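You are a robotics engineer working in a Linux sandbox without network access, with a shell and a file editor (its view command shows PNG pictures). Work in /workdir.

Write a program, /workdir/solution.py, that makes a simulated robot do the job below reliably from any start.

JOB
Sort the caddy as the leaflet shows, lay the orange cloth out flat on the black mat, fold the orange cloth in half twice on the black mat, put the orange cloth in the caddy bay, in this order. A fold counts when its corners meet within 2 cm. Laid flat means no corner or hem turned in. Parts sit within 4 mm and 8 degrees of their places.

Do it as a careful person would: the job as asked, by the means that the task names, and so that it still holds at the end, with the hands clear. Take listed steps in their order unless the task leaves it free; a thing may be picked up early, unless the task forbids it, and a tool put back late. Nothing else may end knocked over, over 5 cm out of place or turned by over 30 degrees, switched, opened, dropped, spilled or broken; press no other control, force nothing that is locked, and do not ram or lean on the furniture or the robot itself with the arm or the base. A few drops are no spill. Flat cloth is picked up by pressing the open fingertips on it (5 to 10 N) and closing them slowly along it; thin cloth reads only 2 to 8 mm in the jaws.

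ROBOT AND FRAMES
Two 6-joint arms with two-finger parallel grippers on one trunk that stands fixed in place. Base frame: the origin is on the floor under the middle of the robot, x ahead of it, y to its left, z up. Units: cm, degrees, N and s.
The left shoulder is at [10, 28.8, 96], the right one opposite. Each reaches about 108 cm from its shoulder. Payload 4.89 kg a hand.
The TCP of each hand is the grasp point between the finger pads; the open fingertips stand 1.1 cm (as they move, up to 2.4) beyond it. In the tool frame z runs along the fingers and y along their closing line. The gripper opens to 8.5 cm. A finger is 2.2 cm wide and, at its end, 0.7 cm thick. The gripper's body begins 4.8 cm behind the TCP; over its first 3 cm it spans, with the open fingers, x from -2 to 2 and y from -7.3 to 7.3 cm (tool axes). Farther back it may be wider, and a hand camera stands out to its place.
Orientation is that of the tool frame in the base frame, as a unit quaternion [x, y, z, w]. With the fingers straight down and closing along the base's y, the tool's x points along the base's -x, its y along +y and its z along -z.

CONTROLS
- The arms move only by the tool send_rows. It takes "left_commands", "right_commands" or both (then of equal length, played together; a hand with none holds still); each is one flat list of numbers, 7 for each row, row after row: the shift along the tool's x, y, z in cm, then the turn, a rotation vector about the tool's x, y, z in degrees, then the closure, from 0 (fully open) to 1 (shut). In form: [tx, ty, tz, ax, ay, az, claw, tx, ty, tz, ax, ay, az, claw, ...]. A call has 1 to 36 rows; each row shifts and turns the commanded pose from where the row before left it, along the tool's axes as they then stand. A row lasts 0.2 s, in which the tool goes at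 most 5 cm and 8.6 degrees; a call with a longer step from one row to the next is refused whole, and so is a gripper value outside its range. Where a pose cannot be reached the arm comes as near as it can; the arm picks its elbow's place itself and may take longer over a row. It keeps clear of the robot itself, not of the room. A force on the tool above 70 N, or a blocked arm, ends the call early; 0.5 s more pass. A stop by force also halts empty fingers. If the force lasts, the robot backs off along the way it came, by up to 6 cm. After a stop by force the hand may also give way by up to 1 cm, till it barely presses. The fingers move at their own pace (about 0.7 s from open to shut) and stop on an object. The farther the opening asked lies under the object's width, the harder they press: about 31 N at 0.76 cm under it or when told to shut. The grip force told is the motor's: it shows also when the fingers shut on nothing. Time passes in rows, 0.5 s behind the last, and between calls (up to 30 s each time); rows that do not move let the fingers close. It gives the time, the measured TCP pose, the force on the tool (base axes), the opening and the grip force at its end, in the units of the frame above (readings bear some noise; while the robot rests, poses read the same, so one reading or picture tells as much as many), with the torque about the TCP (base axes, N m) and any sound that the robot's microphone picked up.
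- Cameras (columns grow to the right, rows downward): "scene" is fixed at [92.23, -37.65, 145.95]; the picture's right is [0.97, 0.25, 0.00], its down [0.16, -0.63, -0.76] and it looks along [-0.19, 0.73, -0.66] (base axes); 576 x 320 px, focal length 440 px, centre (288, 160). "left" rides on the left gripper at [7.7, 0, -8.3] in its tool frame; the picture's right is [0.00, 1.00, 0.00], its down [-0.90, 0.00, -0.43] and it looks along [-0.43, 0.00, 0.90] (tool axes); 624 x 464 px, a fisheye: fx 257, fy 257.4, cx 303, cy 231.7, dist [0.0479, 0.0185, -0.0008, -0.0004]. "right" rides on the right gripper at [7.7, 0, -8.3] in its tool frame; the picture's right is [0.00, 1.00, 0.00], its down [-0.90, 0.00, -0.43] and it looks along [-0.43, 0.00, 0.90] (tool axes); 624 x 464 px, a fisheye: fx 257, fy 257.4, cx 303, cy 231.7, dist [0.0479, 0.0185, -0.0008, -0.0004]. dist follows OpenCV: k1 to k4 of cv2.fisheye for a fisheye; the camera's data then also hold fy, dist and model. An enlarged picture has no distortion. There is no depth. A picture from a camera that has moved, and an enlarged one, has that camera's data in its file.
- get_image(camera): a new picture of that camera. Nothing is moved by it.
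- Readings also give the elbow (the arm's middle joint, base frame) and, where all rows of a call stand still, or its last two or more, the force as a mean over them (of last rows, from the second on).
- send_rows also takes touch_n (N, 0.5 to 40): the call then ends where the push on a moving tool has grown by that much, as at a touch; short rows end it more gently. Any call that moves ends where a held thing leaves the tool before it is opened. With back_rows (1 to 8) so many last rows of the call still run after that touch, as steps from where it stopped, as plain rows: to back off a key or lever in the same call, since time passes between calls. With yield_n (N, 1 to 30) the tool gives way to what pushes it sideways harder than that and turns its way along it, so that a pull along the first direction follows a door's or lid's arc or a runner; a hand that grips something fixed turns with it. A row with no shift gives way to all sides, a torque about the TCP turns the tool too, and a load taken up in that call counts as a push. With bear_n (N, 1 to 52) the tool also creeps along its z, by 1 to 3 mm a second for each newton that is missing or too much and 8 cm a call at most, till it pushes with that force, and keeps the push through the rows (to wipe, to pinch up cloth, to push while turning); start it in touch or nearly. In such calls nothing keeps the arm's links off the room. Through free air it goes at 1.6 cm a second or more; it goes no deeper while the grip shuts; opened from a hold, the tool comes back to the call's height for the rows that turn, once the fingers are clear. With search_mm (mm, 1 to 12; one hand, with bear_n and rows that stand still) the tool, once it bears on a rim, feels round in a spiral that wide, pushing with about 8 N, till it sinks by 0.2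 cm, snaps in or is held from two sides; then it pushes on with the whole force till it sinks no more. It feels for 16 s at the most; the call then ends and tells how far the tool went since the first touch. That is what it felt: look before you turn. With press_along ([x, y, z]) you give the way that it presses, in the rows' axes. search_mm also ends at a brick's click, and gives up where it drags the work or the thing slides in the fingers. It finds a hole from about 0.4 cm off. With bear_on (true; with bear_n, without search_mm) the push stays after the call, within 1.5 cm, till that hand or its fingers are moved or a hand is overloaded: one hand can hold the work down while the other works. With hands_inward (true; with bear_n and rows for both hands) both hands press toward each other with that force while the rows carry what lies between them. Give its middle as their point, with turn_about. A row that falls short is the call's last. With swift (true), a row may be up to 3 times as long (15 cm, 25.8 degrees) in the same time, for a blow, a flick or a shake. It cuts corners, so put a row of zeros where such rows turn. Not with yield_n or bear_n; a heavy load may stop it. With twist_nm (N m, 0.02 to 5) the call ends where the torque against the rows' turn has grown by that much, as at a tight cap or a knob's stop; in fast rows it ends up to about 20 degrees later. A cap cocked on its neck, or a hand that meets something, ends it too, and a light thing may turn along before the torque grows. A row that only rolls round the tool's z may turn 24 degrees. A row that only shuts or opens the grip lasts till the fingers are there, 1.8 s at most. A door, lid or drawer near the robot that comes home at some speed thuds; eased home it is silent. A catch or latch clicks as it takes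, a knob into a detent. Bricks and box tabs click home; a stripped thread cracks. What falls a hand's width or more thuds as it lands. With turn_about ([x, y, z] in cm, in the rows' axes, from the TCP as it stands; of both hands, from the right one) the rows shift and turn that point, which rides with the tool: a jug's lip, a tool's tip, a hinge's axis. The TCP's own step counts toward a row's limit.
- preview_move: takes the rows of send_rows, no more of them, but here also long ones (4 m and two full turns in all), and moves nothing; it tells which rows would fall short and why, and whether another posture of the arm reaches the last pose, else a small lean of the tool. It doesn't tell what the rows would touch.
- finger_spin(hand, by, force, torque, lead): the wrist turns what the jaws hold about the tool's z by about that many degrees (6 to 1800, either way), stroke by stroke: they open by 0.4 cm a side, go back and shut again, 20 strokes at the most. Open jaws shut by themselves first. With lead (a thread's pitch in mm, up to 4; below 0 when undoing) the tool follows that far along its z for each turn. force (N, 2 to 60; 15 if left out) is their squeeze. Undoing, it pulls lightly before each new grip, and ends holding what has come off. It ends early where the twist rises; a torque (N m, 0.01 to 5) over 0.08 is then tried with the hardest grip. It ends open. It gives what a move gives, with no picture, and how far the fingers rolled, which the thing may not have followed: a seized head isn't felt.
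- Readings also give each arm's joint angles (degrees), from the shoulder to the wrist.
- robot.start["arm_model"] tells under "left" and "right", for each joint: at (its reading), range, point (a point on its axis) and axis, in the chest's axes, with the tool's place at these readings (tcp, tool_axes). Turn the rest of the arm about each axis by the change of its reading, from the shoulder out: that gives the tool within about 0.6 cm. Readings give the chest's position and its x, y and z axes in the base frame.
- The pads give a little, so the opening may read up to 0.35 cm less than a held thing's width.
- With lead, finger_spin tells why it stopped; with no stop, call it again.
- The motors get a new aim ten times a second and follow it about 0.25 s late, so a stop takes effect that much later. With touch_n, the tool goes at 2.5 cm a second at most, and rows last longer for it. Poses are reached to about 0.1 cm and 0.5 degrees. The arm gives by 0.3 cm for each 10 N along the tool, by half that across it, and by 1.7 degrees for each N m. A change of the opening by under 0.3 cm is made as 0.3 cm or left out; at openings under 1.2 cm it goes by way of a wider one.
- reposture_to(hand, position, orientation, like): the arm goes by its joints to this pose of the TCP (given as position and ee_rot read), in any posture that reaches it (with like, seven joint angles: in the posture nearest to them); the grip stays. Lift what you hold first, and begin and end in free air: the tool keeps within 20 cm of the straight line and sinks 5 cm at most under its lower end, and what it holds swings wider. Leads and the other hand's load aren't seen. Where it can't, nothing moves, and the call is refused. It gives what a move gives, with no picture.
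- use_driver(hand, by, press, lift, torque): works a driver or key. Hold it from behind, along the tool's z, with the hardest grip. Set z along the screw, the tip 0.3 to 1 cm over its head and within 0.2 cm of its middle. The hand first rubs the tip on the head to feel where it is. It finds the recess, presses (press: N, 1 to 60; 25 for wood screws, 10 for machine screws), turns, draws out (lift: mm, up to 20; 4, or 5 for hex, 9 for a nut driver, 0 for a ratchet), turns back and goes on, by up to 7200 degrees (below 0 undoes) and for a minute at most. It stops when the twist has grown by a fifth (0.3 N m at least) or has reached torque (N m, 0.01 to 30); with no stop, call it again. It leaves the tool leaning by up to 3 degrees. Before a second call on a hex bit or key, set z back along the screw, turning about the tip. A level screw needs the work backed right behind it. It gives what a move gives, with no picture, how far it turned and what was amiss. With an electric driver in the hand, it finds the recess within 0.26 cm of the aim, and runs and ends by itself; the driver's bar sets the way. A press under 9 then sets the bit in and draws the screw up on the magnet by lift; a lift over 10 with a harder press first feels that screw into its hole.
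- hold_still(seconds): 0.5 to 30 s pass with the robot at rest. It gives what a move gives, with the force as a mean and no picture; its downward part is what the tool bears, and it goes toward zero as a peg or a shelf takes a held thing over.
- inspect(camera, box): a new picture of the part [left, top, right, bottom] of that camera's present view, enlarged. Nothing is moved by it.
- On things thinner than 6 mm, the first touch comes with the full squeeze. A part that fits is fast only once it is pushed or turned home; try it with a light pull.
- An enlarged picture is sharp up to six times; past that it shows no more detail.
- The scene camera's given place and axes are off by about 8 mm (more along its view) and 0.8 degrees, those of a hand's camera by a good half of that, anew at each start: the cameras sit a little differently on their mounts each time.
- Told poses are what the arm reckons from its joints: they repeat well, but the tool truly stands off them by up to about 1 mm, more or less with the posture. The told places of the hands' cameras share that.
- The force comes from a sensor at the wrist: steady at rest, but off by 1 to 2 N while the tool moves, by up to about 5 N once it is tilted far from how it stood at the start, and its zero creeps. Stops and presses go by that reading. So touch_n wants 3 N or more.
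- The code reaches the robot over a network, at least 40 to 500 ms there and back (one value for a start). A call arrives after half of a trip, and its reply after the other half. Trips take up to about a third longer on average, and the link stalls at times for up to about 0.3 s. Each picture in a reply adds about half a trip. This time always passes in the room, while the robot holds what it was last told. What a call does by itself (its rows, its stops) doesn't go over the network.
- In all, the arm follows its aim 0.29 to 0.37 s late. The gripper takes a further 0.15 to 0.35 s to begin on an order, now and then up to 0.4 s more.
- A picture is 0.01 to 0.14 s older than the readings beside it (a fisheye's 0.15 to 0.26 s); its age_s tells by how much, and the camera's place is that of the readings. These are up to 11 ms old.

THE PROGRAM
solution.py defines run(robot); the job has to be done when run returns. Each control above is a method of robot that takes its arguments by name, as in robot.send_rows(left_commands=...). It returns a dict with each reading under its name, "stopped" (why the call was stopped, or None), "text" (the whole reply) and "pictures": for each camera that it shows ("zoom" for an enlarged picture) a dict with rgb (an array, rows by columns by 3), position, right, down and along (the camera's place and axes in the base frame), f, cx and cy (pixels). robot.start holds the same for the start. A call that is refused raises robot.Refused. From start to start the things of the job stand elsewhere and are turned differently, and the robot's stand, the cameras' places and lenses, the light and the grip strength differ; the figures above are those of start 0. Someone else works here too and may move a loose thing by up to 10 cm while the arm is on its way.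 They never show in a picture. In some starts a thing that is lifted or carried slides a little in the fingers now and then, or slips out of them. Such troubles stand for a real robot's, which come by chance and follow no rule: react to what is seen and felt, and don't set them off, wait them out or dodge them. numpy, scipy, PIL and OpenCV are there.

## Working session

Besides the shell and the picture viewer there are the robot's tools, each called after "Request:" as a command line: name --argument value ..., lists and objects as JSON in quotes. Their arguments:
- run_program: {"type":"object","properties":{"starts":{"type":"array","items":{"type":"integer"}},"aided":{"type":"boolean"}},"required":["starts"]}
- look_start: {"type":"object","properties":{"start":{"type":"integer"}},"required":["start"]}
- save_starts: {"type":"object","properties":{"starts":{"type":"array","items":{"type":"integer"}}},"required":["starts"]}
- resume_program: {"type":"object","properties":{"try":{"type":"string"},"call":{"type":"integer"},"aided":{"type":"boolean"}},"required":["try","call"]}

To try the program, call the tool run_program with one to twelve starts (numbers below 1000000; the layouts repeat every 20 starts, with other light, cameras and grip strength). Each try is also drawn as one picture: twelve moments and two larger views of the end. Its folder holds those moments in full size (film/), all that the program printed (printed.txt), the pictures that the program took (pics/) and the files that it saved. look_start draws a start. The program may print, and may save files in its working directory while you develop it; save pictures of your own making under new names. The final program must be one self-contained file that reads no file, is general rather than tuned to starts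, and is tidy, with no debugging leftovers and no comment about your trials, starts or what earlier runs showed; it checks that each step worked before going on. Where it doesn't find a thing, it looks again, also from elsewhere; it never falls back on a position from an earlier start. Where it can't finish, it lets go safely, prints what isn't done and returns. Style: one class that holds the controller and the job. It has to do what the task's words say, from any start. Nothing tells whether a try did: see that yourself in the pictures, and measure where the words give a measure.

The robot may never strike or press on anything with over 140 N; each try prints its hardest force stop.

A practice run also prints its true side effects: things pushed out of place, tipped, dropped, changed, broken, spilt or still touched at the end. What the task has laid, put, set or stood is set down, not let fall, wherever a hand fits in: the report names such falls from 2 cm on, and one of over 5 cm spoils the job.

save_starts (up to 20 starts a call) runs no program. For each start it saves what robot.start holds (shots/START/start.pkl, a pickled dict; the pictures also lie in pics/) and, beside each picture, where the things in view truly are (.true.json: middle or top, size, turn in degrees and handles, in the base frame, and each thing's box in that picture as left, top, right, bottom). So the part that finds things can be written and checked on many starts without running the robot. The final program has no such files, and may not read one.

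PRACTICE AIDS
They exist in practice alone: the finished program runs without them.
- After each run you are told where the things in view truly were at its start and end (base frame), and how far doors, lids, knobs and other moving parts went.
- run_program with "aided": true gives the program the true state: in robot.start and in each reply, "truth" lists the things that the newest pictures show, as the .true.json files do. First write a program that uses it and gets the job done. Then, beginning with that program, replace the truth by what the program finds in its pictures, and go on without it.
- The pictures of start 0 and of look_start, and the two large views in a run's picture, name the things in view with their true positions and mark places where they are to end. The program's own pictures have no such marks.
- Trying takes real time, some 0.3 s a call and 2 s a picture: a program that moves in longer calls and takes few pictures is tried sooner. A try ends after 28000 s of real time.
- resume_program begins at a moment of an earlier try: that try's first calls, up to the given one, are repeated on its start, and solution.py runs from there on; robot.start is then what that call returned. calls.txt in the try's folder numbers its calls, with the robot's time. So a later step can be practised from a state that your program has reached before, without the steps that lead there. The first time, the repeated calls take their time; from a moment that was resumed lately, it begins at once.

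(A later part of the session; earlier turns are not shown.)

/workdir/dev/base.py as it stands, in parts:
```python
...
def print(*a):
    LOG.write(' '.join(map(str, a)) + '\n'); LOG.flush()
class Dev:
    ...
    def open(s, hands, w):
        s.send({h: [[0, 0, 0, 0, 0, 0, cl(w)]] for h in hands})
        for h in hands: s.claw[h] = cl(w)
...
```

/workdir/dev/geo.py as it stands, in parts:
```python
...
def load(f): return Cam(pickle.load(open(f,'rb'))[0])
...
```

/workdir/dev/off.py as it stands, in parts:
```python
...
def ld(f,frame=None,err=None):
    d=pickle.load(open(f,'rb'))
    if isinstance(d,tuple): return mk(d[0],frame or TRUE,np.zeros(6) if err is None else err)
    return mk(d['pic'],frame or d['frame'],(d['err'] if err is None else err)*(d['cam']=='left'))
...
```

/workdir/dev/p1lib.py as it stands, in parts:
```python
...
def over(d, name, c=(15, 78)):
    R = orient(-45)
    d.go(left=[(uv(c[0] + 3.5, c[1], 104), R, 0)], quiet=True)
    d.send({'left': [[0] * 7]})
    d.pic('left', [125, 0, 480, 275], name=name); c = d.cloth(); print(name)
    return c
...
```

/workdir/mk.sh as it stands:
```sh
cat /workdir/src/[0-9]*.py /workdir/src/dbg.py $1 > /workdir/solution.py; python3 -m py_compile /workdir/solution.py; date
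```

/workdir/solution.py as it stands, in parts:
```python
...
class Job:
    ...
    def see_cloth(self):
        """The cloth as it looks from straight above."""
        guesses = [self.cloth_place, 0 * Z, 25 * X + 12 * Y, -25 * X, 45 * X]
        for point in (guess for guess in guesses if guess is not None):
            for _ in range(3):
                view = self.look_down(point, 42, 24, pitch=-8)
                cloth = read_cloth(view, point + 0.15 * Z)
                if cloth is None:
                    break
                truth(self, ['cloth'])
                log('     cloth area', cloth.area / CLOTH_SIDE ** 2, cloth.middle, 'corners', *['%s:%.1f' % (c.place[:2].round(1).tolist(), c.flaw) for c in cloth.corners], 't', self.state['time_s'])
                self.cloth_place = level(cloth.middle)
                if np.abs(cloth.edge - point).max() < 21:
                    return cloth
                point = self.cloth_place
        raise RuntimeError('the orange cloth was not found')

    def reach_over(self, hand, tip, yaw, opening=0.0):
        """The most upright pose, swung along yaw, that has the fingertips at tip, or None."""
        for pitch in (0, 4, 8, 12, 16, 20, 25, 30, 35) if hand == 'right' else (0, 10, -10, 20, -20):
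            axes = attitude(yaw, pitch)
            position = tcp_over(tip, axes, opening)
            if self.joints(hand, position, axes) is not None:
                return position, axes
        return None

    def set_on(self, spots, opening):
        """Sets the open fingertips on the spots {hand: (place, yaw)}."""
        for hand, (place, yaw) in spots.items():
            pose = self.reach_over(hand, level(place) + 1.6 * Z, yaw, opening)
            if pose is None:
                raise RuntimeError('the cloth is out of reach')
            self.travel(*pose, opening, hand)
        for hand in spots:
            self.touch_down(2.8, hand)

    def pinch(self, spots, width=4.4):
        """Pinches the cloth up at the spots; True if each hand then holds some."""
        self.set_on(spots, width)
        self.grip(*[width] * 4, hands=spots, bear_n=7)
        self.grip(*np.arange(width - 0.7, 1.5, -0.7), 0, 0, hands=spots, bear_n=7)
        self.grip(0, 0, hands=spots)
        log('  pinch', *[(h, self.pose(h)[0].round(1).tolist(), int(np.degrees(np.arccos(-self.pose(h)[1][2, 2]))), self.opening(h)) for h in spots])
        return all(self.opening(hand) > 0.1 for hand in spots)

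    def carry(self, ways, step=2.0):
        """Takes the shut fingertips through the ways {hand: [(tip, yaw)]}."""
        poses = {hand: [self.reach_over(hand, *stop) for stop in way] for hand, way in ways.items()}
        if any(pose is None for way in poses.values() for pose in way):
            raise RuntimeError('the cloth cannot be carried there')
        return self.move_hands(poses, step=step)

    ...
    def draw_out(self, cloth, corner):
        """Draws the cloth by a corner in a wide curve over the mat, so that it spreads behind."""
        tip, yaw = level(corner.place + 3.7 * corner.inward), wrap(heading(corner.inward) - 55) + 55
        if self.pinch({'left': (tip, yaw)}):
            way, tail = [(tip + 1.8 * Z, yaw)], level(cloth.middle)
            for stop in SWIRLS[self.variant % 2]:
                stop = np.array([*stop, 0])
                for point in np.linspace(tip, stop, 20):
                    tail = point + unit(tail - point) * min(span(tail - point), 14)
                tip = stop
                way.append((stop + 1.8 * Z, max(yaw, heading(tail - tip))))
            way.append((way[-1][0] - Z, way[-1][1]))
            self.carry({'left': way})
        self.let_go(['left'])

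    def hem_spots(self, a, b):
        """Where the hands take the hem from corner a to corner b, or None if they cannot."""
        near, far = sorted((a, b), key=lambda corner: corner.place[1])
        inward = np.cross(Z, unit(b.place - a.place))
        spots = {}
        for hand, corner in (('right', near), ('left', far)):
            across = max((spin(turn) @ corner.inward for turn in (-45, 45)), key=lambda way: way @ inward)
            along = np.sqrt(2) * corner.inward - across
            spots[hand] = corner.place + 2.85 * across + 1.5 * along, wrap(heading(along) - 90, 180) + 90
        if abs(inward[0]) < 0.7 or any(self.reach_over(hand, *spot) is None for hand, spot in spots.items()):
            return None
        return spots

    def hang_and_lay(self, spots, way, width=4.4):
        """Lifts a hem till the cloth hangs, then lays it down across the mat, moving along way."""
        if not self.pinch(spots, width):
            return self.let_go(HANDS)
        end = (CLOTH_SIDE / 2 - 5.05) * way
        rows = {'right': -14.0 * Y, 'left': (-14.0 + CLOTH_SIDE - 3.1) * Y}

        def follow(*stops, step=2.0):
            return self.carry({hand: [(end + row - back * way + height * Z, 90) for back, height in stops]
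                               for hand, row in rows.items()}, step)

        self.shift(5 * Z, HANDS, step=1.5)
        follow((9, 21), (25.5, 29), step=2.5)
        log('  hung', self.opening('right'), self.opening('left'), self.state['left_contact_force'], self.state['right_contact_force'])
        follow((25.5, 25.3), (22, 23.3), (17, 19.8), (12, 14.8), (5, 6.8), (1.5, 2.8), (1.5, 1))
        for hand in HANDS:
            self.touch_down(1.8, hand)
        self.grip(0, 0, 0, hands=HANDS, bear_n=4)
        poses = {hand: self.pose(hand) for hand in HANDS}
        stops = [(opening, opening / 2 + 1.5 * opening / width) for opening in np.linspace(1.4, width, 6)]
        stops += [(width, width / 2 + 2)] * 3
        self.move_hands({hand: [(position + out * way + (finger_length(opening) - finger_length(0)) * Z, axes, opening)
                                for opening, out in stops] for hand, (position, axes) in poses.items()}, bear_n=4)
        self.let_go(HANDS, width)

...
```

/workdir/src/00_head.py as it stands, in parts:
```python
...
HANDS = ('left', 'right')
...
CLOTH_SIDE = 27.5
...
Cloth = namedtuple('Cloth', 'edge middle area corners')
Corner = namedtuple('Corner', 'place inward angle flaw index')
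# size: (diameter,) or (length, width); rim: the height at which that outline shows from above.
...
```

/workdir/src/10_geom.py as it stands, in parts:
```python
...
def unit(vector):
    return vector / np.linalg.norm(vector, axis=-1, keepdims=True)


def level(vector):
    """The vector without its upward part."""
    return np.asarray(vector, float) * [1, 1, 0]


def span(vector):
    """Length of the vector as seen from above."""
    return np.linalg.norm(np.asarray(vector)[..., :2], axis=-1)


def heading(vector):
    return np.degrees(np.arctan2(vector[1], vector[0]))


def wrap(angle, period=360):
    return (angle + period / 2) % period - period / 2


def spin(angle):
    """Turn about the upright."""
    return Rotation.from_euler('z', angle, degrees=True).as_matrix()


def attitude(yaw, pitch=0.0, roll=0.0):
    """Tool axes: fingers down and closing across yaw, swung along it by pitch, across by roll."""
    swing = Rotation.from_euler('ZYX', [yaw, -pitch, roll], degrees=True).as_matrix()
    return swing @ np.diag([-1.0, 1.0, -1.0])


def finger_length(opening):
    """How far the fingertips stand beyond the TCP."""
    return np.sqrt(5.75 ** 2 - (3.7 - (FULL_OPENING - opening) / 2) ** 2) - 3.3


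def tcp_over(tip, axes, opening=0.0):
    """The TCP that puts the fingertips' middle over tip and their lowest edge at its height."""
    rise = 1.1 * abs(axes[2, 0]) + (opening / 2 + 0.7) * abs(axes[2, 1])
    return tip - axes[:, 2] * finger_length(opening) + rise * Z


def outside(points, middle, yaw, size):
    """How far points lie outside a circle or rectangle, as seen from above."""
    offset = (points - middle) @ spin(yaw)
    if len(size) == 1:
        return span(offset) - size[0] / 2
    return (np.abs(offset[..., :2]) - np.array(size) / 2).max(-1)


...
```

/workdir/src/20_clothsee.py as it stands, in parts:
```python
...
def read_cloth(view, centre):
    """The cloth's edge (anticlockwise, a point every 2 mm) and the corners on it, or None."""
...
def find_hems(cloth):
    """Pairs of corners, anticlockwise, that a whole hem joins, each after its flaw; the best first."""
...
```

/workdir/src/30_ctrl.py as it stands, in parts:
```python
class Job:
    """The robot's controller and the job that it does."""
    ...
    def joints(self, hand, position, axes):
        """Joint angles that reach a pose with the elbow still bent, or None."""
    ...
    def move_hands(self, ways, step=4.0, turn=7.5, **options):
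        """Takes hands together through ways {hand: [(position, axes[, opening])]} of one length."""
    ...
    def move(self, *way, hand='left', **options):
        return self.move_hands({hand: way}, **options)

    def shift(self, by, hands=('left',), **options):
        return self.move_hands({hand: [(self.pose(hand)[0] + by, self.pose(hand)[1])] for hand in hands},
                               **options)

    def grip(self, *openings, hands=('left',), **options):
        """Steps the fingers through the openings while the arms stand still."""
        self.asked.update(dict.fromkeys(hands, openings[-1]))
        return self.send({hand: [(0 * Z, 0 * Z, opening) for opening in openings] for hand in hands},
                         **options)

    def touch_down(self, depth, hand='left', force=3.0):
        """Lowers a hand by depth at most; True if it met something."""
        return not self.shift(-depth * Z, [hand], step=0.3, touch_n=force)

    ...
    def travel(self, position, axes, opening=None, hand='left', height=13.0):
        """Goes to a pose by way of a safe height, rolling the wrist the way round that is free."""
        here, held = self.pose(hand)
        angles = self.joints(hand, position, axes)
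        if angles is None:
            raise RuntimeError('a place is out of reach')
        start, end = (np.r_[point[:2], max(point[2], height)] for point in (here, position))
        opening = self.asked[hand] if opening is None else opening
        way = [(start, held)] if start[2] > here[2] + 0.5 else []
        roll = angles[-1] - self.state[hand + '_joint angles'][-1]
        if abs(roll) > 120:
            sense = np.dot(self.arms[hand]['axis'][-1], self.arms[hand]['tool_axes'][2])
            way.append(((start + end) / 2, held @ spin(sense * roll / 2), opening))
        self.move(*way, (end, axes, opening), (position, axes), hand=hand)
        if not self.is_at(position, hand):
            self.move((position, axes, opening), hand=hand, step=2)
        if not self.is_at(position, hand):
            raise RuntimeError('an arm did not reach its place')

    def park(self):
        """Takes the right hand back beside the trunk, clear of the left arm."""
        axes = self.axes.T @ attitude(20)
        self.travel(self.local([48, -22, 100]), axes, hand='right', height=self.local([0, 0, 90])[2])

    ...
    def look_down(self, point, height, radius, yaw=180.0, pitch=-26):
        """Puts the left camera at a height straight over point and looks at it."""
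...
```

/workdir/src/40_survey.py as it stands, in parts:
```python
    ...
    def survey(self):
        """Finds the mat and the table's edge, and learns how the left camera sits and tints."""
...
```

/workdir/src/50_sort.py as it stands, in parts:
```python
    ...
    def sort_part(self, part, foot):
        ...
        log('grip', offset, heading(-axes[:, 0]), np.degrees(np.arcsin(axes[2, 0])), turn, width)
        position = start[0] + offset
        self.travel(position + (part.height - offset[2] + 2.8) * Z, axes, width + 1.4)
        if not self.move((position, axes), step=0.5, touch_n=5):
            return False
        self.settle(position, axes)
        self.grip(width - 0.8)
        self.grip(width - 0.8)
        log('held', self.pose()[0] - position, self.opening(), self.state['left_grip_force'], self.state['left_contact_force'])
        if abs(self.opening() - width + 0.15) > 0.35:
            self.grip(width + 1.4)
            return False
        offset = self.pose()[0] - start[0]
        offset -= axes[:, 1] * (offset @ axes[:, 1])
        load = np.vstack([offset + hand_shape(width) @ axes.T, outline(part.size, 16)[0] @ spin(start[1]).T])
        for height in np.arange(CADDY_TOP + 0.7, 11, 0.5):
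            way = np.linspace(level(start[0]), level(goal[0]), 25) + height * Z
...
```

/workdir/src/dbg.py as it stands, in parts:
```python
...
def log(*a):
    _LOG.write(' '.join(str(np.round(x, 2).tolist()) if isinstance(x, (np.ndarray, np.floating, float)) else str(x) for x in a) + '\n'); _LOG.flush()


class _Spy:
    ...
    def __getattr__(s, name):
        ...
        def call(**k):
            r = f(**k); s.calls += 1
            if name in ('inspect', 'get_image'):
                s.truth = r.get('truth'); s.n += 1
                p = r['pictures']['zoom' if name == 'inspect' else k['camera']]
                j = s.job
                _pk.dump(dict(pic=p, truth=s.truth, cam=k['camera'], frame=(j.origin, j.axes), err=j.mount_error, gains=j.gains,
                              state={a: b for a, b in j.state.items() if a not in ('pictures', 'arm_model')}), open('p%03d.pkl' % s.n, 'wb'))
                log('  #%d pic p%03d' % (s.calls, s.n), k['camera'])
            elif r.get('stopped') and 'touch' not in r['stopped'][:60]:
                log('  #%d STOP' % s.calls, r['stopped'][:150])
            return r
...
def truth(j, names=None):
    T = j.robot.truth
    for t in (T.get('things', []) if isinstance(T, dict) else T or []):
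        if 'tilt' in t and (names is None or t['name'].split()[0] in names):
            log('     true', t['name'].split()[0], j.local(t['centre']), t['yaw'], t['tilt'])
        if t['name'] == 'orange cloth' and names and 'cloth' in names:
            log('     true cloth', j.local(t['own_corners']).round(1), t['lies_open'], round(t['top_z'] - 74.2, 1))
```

View /workdir/runs/025_start6/film.png

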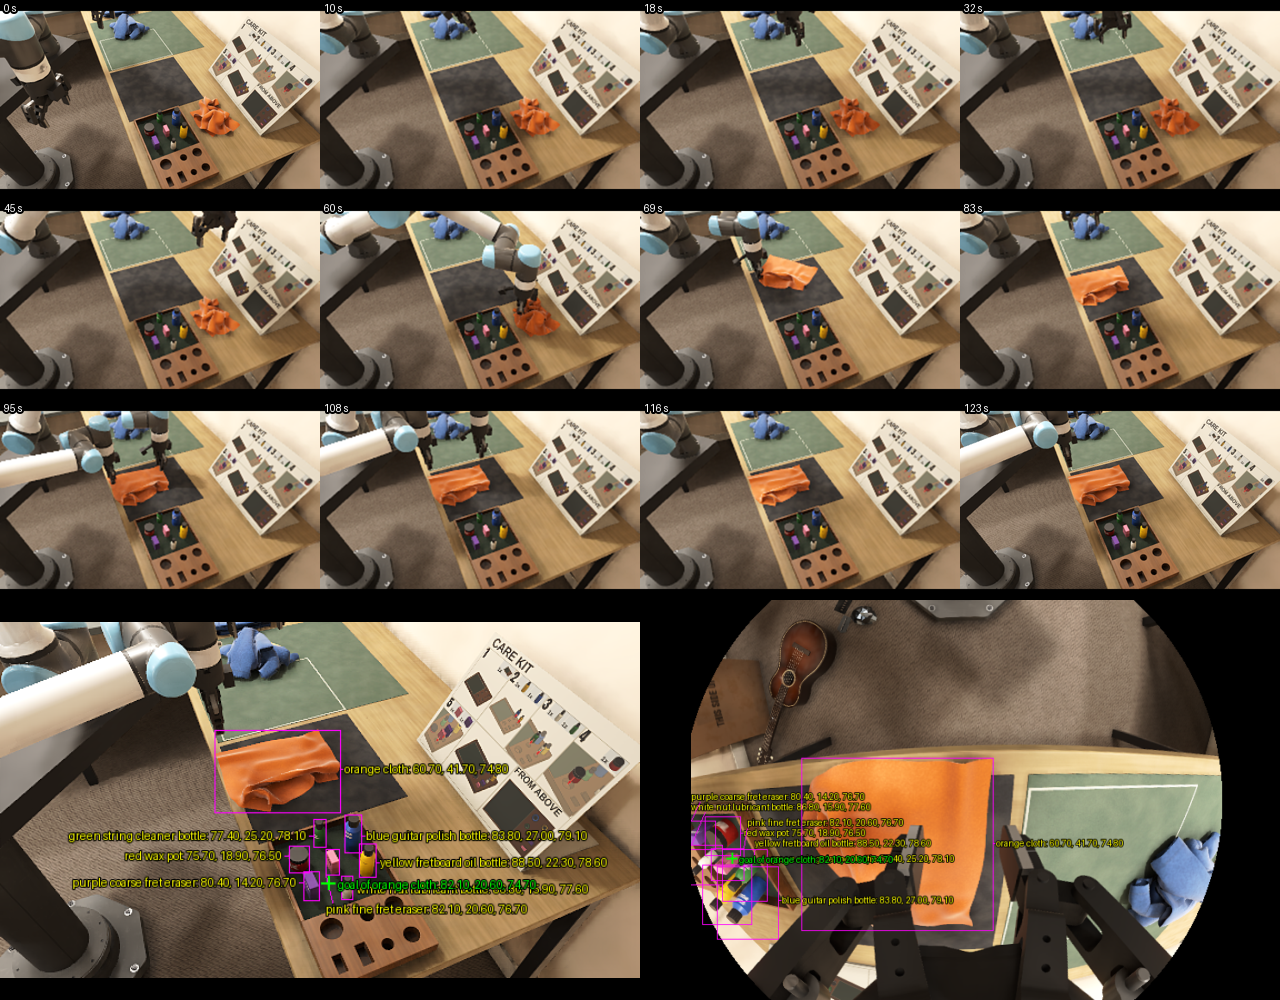

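```bash
cd /workdir && python3 - <<'EOF'
p='src/30_ctrl.py'; s=open(p).read()
s=s.replace("""        start, end = (np.r_[point[:2], max(point[2], height)] for point in (here, position))
""","""        upward = Z - Y / 4 * (hand == 'right')
        start, end = (point + max(0, height - point[2]) * upward for point in (here, position))
""")
s=s.replace("""            raise RuntimeError('an arm did not reach its place')""","""            log(position, self.pose(hand)[0], self.state['text'])
            raise RuntimeError('an arm did not reach its place')""")
open(p,'w').write(s)
p='src/dbg.py'; s=open(p).read()
s=s.replace("'touch' not in r['stopped'][:60]","'as much as was asked' not in r['stopped']").replace("r['stopped'][:150]","r['stopped'][:70]")
open(p,'w').write(s)
p='src/00_head.py'; s=open(p).read()
s=s.replace("Corner = namedtuple","Box = namedtuple('Box', 'middle along width length bulge')\nCorner = namedtuple")
open(p,'w').write(s)
p='src/20_clothsee.py'; s=open(p).read()
s+='''

def find_square(cloth):
    """The four corners, anticlockwise from the near left one, if none is turned in; else None."""
    corners = [corner for corner in cloth.corners if corner.flaw < 1.1]
    if len(corners) != 4 or cloth.area < 0.8 * CLOTH_SIDE ** 2:
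        return None
    return sorted(corners, key=lambda corner: heading(corner.place - cloth.middle))


def fit_box(cloth):
    """The rectangle that a folded cloth fills, and how far its edge strays out of or into it."""
    yaw = wrap(cv2.minAreaRect(cloth.edge[:, :2].astype(np.float32))[2], 90)
    offsets = ((cloth.edge - cloth.middle) @ spin(yaw))[:, :2]
    half = np.abs(offsets).max(0)
    sides = np.array([[np.median(offsets[(sign * offsets[:, k] > 0) & (np.abs(offsets[:, 1 - k]) < 0.7 * half[1 - k]), k])
                       for k in (0, 1)] for sign in (-1, 1)])
    middle, size = level(cloth.middle) + spin(yaw) @ np.r_[sides.mean(0), 0], sides[1] - sides[0]
    return Box(middle, spin(yaw) @ Y, *size, np.abs(outside(cloth.edge, middle, yaw, size)).max())
'''
open(p,'w').write(s)
EOF
cat > src/60_cloth.py <<'EOF'

    # ------------------------------------------------------------ handling cloth

    def see_cloth(self):
        """The cloth as it looks from straight above."""
        guesses = [self.cloth_place, 0 * Z, 25 * X + 12 * Y, -25 * X, 45 * X]
        for point in (guess for guess in guesses if guess is not None):
            for _ in range(3):
                view = self.look_down(point, 42, 24, pitch=-8)
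                cloth = read_cloth(view, point + 0.15 * Z)
                if cloth is None:
                    break
                self.cloth_place = level(cloth.middle)
                if np.abs(cloth.edge - point).max() < 21:
                    truth(self, ['cloth'])
                    log('     cloth area', cloth.area / CLOTH_SIDE ** 2, cloth.middle, 'corners', *['%s:%.1f' % (c.place[:2].round(1).tolist(), c.flaw) for c in cloth.corners], 't', self.state['time_s'])
                    return cloth
                point = self.cloth_place
        raise RuntimeError('the orange cloth was not found')

    def reach_over(self, hand, tip, yaw, opening=0.0):
        """The most upright pose, swung along yaw, that has the fingertips at tip, or None."""
        for pitch in (0, 4, 8, 12, 16, 20, 25, 30, 35) if hand == 'right' else (0, 10, -10, 20, -20):
            axes = attitude(yaw, pitch)
            position = tcp_over(tip, axes, opening)
            if self.joints(hand, position, axes) is not None:
                return position, axes
        return None

    def set_on(self, spots, opening):
        """Sets the open fingertips on the spots {hand: (place, yaw)}."""
        for hand, (place, yaw) in sorted(spots.items()):
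            pose = self.reach_over(hand, level(place) + 1.6 * Z, yaw, opening)
            if pose is None:
                raise RuntimeError('the cloth is out of reach')
            self.travel(*pose, opening, hand, height=8)
        for hand in spots:
            self.touch_down(2.8, hand)

    def pinch(self, spots, width=4.4):
        """Pinches the cloth up at the spots; True if each hand then holds some."""
        for force in (7, 9, 9):
            self.set_on(spots, width)
            self.grip(*[width] * 4, hands=spots, bear_n=force)
            self.grip(*np.arange(width - 0.7, 1.5, -0.7), 0, 0, hands=spots, bear_n=force)
            self.grip(0, hands=spots)
            low = [self.opening(h) for h in spots]
            self.shift(0.8 * Z, spots, step=0.4)
            self.grip(0, hands=spots)
            log('  pinch', low, *[(h, self.pose(h)[0].round(1).tolist(), int(np.degrees(np.arccos(-self.pose(h)[1][2, 2]))), self.opening(h)) for h in spots])
            spots = {hand: spot for hand, spot in spots.items() if self.opening(hand) < 0.12}
            if not spots:
                return True
        return False

    def carry(self, ways, step=2.0):
        """Takes the shut fingertips through the ways {hand: [(tip, yaw)]}."""
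        poses = {hand: [self.reach_over(hand, *stop) for stop in way] for hand, way in ways.items()}
        if any(pose is None for way in poses.values() for pose in way):
            raise RuntimeError('the cloth cannot be carried there')
        return self.move_hands(poses, step=step)

    def let_go(self, hands, opening=3.5):
        self.grip(opening, hands=hands)
        self.shift(5 * Z, hands, step=1.5)
        if 'right' in hands:
            self.park()

    def slide(self, spots, by, opening, turn=0.0):
        """Presses lightly on the spots and slides the cloth along under the fingertips."""
        self.set_on(spots, opening)
        self.grip(*[opening] * 3, hands=spots, bear_n=5)
        self.move_hands({hand: [(self.pose(hand)[0] + level(by), spin(turn) @ self.pose(hand)[1])] for hand in spots},
                        step=1.2, turn=4, bear_n=5)
        self.let_go(spots, opening)

    # ------------------------------------------------------------ laying the cloth out

    def draw_out(self, cloth, corner):
        """Draws the cloth by a corner in a wide curve over the mat, so that it spreads behind."""
        tip, yaw = level(corner.place + 3.7 * corner.inward), wrap(heading(corner.inward) - 55) + 55
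        swirl, high = SWIRLS[self.variant % len(SWIRLS)]
        if self.pinch({'left': (tip, yaw)}):
            way, tail = [(tip + high * Z, yaw)], level(cloth.middle)
            for stop in swirl:
                stop = np.array([*stop, 0])
                for point in np.linspace(tip, stop, 20):
                    tail = point + unit(tail - point) * min(span(tail - point), 14)
                tip = stop
                way.append((stop + high * Z, max(yaw, heading(tail - tip))))
            way[-1] = (tip + Z, way[-1][1])
            self.carry({'left': way})
            self.cloth_place = tail
        self.let_go(['left'])

    def hem_spots(self, a, b, depth=2.85):
        """Where the hands take the hem from corner a to corner b, or None if they cannot."""
        near, far = sorted((a, b), key=lambda corner: corner.place[1])
        inward = np.cross(Z, unit(b.place - a.place))
        spots = {}
        for hand, corner in (('right', near), ('left', far)):
            across = max((spin(turn) @ corner.inward for turn in (-45, 45)), key=lambda way: way @ inward)
            along = np.sqrt(2) * corner.inward - across
            spots[hand] = corner.place + depth * across + 1.6 * along, wrap(heading(along) - 90, 180) + 90
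        if abs(inward[0]) < 0.7 or any(self.reach_over(hand, *spot) is None for hand, spot in spots.items()):
            return None
        return spots

    def hang_and_lay(self, spots, way, width=4.4):
        """Lifts a hem till the cloth hangs, then lays it down across the mat, moving along way."""
        if not self.pinch(spots, width):
            return self.let_go(HANDS)
        end = (CLOTH_SIDE / 2 - 5.05) * way
        rows = {'right': -14.0 * Y, 'left': (-14.0 + CLOTH_SIDE - 3.2) * Y}

        def follow(*stops, step=2.0):
            return self.carry({hand: [(end + row - back * way + height * Z, 90) for back, height in stops]
                               for hand, row in rows.items()}, step)

        self.shift(4 * Z, HANDS, step=1.5)
        follow((9, 21), (25.5, 29), step=2.5)
        log('  hung', self.opening('right'), self.opening('left'))
        self.variant += 1
        if self.variant % 2:
            follow((25.5, 25.3), (22, 23.3), (17, 19.8), (12, 14.8), (5, 6.8), (1.5, 2.8), (1.5, 1))
        else:
            follow((25.5, 25.3), (22, 23.3), (17, 19.8), (12, 14.8), (5, 6.8), (0, 2.8), (0, 1.2))
            follow((1.5, 0.25), step=0.4)
        log('  release', self.variant % 2)
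        for hand in HANDS:
            self.touch_down(1.8, hand)
        self.grip(0, 0, 0, hands=HANDS, bear_n=4)
        poses = {hand: self.pose(hand) for hand in HANDS}
        stops = [(opening, opening / 2 + 1.5 * opening / width) for opening in np.linspace(1.4, width, 6)]
        stops += [(width, width / 2 + 2)] * 3
        self.move_hands({hand: [(position + out * way + (finger_length(opening) - finger_length(0)) * Z, axes, opening)
                                for opening, out in stops] for hand, (position, axes) in poses.items()}, bear_n=4)
        self.cloth_place = -2 * Y
        self.let_go(HANDS, width)

    def lay_flat(self):
        """Works on the cloth till it lies flat on the mat; returns its corners."""
        way = X
        smoothed = False
        for _ in range(self.tries):
            cloth = self.see_cloth()
            square = find_square(cloth)
            if square:
                places = np.array([corner.place for corner in square])
                sides = span(places - np.roll(places, 1, 0))
                log('square', sides, [round(c.flaw, 1) for c in square], cloth.area / CLOTH_SIDE ** 2)
                if (sides.min() > CLOTH_SIDE - 1.1 and cloth.area > 0.96 * CLOTH_SIDE ** 2
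                        and max(corner.flaw for corner in square) < 0.8):
                    return cloth, square
                spots = self.hem_spots(*(square[1:3] if way[0] > 0 else square[::-3]), depth=1.4)
                if spots and not smoothed:
                    log('smooth')
                    self.slide(spots, (CLOTH_SIDE - sides[1::2].min() + 1) * way, 0)
                    smoothed = True
                    continue
            smoothed = False
            for flaw, a, b in find_hems(cloth):
                spots = self.hem_spots(a, b)
                log('hem', flaw, a.place, b.place, spots is not None)
                if spots:
                    way = X * np.sign(b.place[1] - a.place[1])
                    self.hang_and_lay(spots, way)
                    break
            else:
                if self.drawn: break
                self.drawn = True
                self.draw_out(cloth, min(cloth.corners, key=lambda corner: corner.flaw + span(corner.place) / 10))
        raise RuntimeError('the cloth would not lie flat')

    # ------------------------------------------------------------ folding

    def fold_once(self, cloth, square):
        """Lifts the cloth along its middle, so that its halves hang together, and lays it over."""
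        spots = {}
        for hand, (a, b) in (('right', square[:2]), ('left', square[2:])):
            along = unit(b.place - a.place)
            middle = (a.place + b.place) / 2
            inward = np.cross(Z, along)
            nearest = cloth.edge[span(cloth.edge - middle).argmin()]
            spots[hand] = level(middle + ((nearest - middle) @ inward + 1.6) * inward), wrap(heading(inward) - 90, 180) + 90
        if not self.pinch(spots):
            return self.let_go(HANDS)
        across = np.cross(unit(spots['left'][0] - spots['right'][0]), Z)
        stops = ((0, 13), (-8, 14), (-7, 11), (-2, 8), (5, 2.5), (10, 0.6))
        self.carry({hand: [(place + (side - 2) * across * (side != 0) + height * Z, yaw) for side, height in stops]
                    for hand, (place, yaw) in spots.items()}, step=1.5)
        self.let_go(HANDS, 3)

    def edge_pose(self, tip, pitch, opening=0.0):
        """The pose that points away from the robot, pitched down, with the lower fingertip at tip."""
        axes = attitude(0, 0, 90 - pitch)
        return tip + axes[:, 1] * opening / 2 - axes[:, 2] * finger_length(opening), axes, opening

    def overhang(self, box, by):
        """Slides a folded cloth till its near end stands out over the table's edge."""
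        inset = min(box.length / 2 + 1, 11)
        spot = box.middle + (inset - box.length / 2) * box.along
        goal = np.array([np.clip(spot[0], -6, 6), self.table_edge - by + inset, 0])
        self.slide({'left': (spot, heading(box.along) - 90)}, goal - spot, 7, 90 - heading(box.along))
        self.cloth_place = goal + (box.length / 2 - inset) * Y

    def take_overhang(self, x):
        """Scoops up the end that stands out over the table's edge and grips all its layers."""
        edge = np.array([x, self.table_edge, 0])
        self.travel(*self.edge_pose(edge - 8 * Y + 9 * Z, 18, 5))
        self.move(*(self.edge_pose(edge - out * Y - 3.4 * Z, 18, 5) for out in (5.25, 0.25)))
        tip = edge - 0.55 * Y
        self.move(self.edge_pose(tip, 18, 5), step=1)
        self.move(*(self.edge_pose(tip, 18, opening) for opening in (4, 3, 2, 0)))
        self.grip(0)
        log('  edge grip', self.opening(), self.state['left_contact_force'])
        return tip

    def release_edge(self, opening):
        """Opens above the cloth and draws the lower finger out from under it."""
        position, axes = self.pose()
        self.move((position + 0.3 * Z, axes, opening))
        self.grip(opening)
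        self.move((position - 5 * axes[:, 2], axes), (position - 5 * axes[:, 2] + 8 * Z, axes), step=1.5)

    def fold_again(self, strip):
        """Folds the near end of the strip over onto its far end."""
        self.overhang(strip, 2.4)
        box = fit_box(self.see_cloth())
        log('strip', *box)
        far = box.middle + box.length / 2 * box.along
        near = far - strip.length * box.along
        tip = self.take_overhang(near[0] - 1.4)
        depth = (tip - near) @ box.along
        goal = tip + (strip.length - 2 * depth) * box.along
        arc = ((0.08, 4, 35), (0.25, 8, 60), (0.5, 9.5, 85), (0.75, 7, 110), (0.92, 3.8, 125), (1, 1.6, 135))
        self.move(*(self.edge_pose(tip + share * (goal - tip) + (height + 0.1) * Z, pitch)
                    for share, height, pitch in arc), step=1.5)
        self.release_edge(2)
        self.cloth_place = far - strip.length / 4 * box.along

W1 = [(2,13),(-12,11),(-20,3),(-19,-6),(-11,-11),(-2,-12),(4,-12)]
W2 = [(2,13),(-14,12),(-23,6),(-24,-2),(-18,-9),(-8,-12),(2,-13)]
SWIRLS = ((W1, 1.8), (W1, 4.5), (W2, 1.8), (W2, 4.5))
EOF
cat > /tmp/run2.py <<'EOF'


def run(robot):
    spy = _Spy(robot); j = Job(spy); spy.job = j
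    j.variant = %s[round(robot.start['left_position'][0], 1)]; j.tries = 6; j.drawn = False
    try:
        j.survey(); log('variant', j.variant %% 4)
        j.cloth_place = np.array([26, 14, 0.])
        j.fold_once(*j.lay_flat())
        strip = fit_box(j.see_cloth()); log('strip', *strip)
        j.fold_again(strip)
        log('packet', *fit_box(j.see_cloth()))
    except Exception:
        log(_tb.format_exc()[-300:])
EOF
cat > /tmp/mkv.py <<'EOF'
import pickle,sys,glob
m={round(pickle.load(open('/workdir/shots/%d/start.pkl'%i,'rb'))['left_position'][0],1):i for i in range(20)}
assert len(m)>=18, m
open('/tmp/run.py','w').write(open(sys.argv[1]).read()%(m,))
print(len(m))
EOF
ls shots | tr '\n' ' '; python3 /tmp/mkv.py /tmp/run2.py; sh mk.sh /tmp/run.py; python3 -c "
exec(open('/workdir/dev/off.py').read())
print(attitude(0,0,72))
for f in glob.glob(W+'runs/019_start1/e*.pkl'):
    v=ld(f); c=read_cloth(v,.15*Z)
    if c: print(f[-7:],fit_box(c))
"
```

```text
0 1 10 11 12 13 14 15 16 17 18 19 2 3 4 5 6 7 8 9 20
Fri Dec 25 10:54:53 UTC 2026
[[-1.    0.    0.  ]
 [ 0.    0.31  0.95]
 [ 0.    0.95 -0.31]]
e08.pkl Box(middle=array([ 3.12, -1.36,  0.  ]), along=array([-0.02,  1.  ,  0.  ]), width=np.float64(14.07334772018444), length=np.float64(14.225145351418204), bulge=np.float64(0.8383732582561807))
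e11.pkl Box(middle=array([  1.66, -16.38,   0.  ]), along=array([-0.01,  1.  ,  0.  ]), width=np.float64(12.353009986519972), length=np.float64(11.941128332998208), bulge=np.float64(2.612515086099495))
e15.pkl Box(middle=array([2.68, 1.69, 0.  ]), along=array([0., 1., 0.]), width=np.float64(14.359293253395549), length=np.float64(13.618077854561463), bulge=np.float64(0.7569205165639303))
e07.pkl Box(middle=array([ 2.25, -2.28,  0.  ]), along=array([-0.04,  1.  ,  0.  ]), width=np.float64(13.164168305400867), length=np.float64(13.431317988561585), bulge=np.float64(2.0161205085534615))
e06.pkl Box(middle=array([ 2.29, -2.13,  0.  ]), along=array([-0.02,  1.  ,  0.  ]), width=np.float64(13.016891496543458), length=np.float64(13.518926024754434), bulge=np.float64(2.32983394982959))
e04.pkl Box(middle=array([  1.89, -14.2 ,   0.  ]), along=array([0.02, 1.  , 0.  ]), width=np.float64(12.048321659849655), length=np.float64(14.53223255897581), bulge=np.float64(2.4535344709187963))
e01.pkl Box(middle=array([ 2.16, -9.5 ,  0.  ]), along=array([-0.01,  1.  ,  0.  ]), width=np.float64(13.140605329355793), length=np.float64(25.765689353824317), bulge=np.float64(3.3602212579894206))
e10.pkl Box(middle=array([  2.39, -16.12,   0.  ]), along=array([0.03, 1.  , 0.  ]), width=np.float64(13.269323231548478), length=np.float64(11.924724368747128), bulge=np.float64(3.127938880108227))
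e13.pkl Box(middle=array([2.62, 2.11, 0.  ]), along=array([-0.02,  1.  ,  0.  ]), width=np.float64(9.995299258662197), length=np.float64(9.861229462380567), bulge=np.float64(2.8182733018096684))
e02.pkl Box(middle=array([  2.52, -14.21,   0.  ]), along=array([0.05, 1.  , 0.  ]), width=np.float64(12.114600882144265), length=np.float64(14.12002036620559), bulge=np.float64(2.2294629568654276))
e03.pkl Box(middle=array([  2.32, -13.94,   0.  ]), along=array([0.07, 1.  , 0.  ]), width=np.float64(11.590328117819693), length=np.float64(13.5006061272329), bulge=np.float64(2.7229398654912202))
e09.pkl Box(middle=array([  2.26, -16.23,   0.  ]), along=array([0., 1., 0.]), width=np.float64(13.488469412875315), length=np.float64(12.15259007946704), bulge=np.float64(3.3018880939310904))
e14.pkl Box(middle=array([1.22, 0.95, 0.  ]), along=array([0.01, 1.  , 0.  ]), width=np.float64(13.331792363845224), length=np.float64(12.128201190662164), bulge=np.float64(1.9971690324250995))
e12.pkl Box(middle=array([-6.13, -5.73,  0.  ]), along=array([0.35, 0.94, 0.  ]), width=np.float64(8.640881500417962), length=np.float64(4.094913217081222), bulge=np.float64(7.250577471525991))
e00.pkl Box(middle=array([ 2.29, -1.18,  0.  ]), along=array([0.03, 1.  , 0.  ]), width=np.float64(13.30402574359437), length=np.float64(26.961747538177338), bulge=np.float64(1.497325963670546))
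e05.pkl Box(middle=array([ 2.45, -3.58,  0.  ]), along=array([0.04, 1.  , 0.  ]), width=np.float64(13.437747607100802), length=np.float64(12.723012611534845), bulge=np.float64(5.778334205177443))
```

```bash
cd /workdir && python3 - <<'EOF'
p='src/60_cloth.py'; s=open(p).read()
s=s.replace("""        self.travel(*self.edge_pose(edge - 8 * Y + 9 * Z, 18, 5))
        self.move(*(self.edge_pose(edge - out * Y - 3.4 * Z, 18, 5) for out in (5.25, 0.25)))
""","""        self.travel(*self.edge_pose(edge - 4 * Y + 16 * Z, 90, 5))
        self.move(self.edge_pose(edge - 7 * Y + 9 * Z, 18, 5),
                  *(self.edge_pose(edge - out * Y - 3.4 * Z, 18, 5) for out in (5.25, 0.25)))
""")
open(p,'w').write(s)
EOF
sh mk.sh /tmp/run.py
```

```text
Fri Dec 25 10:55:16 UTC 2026
```

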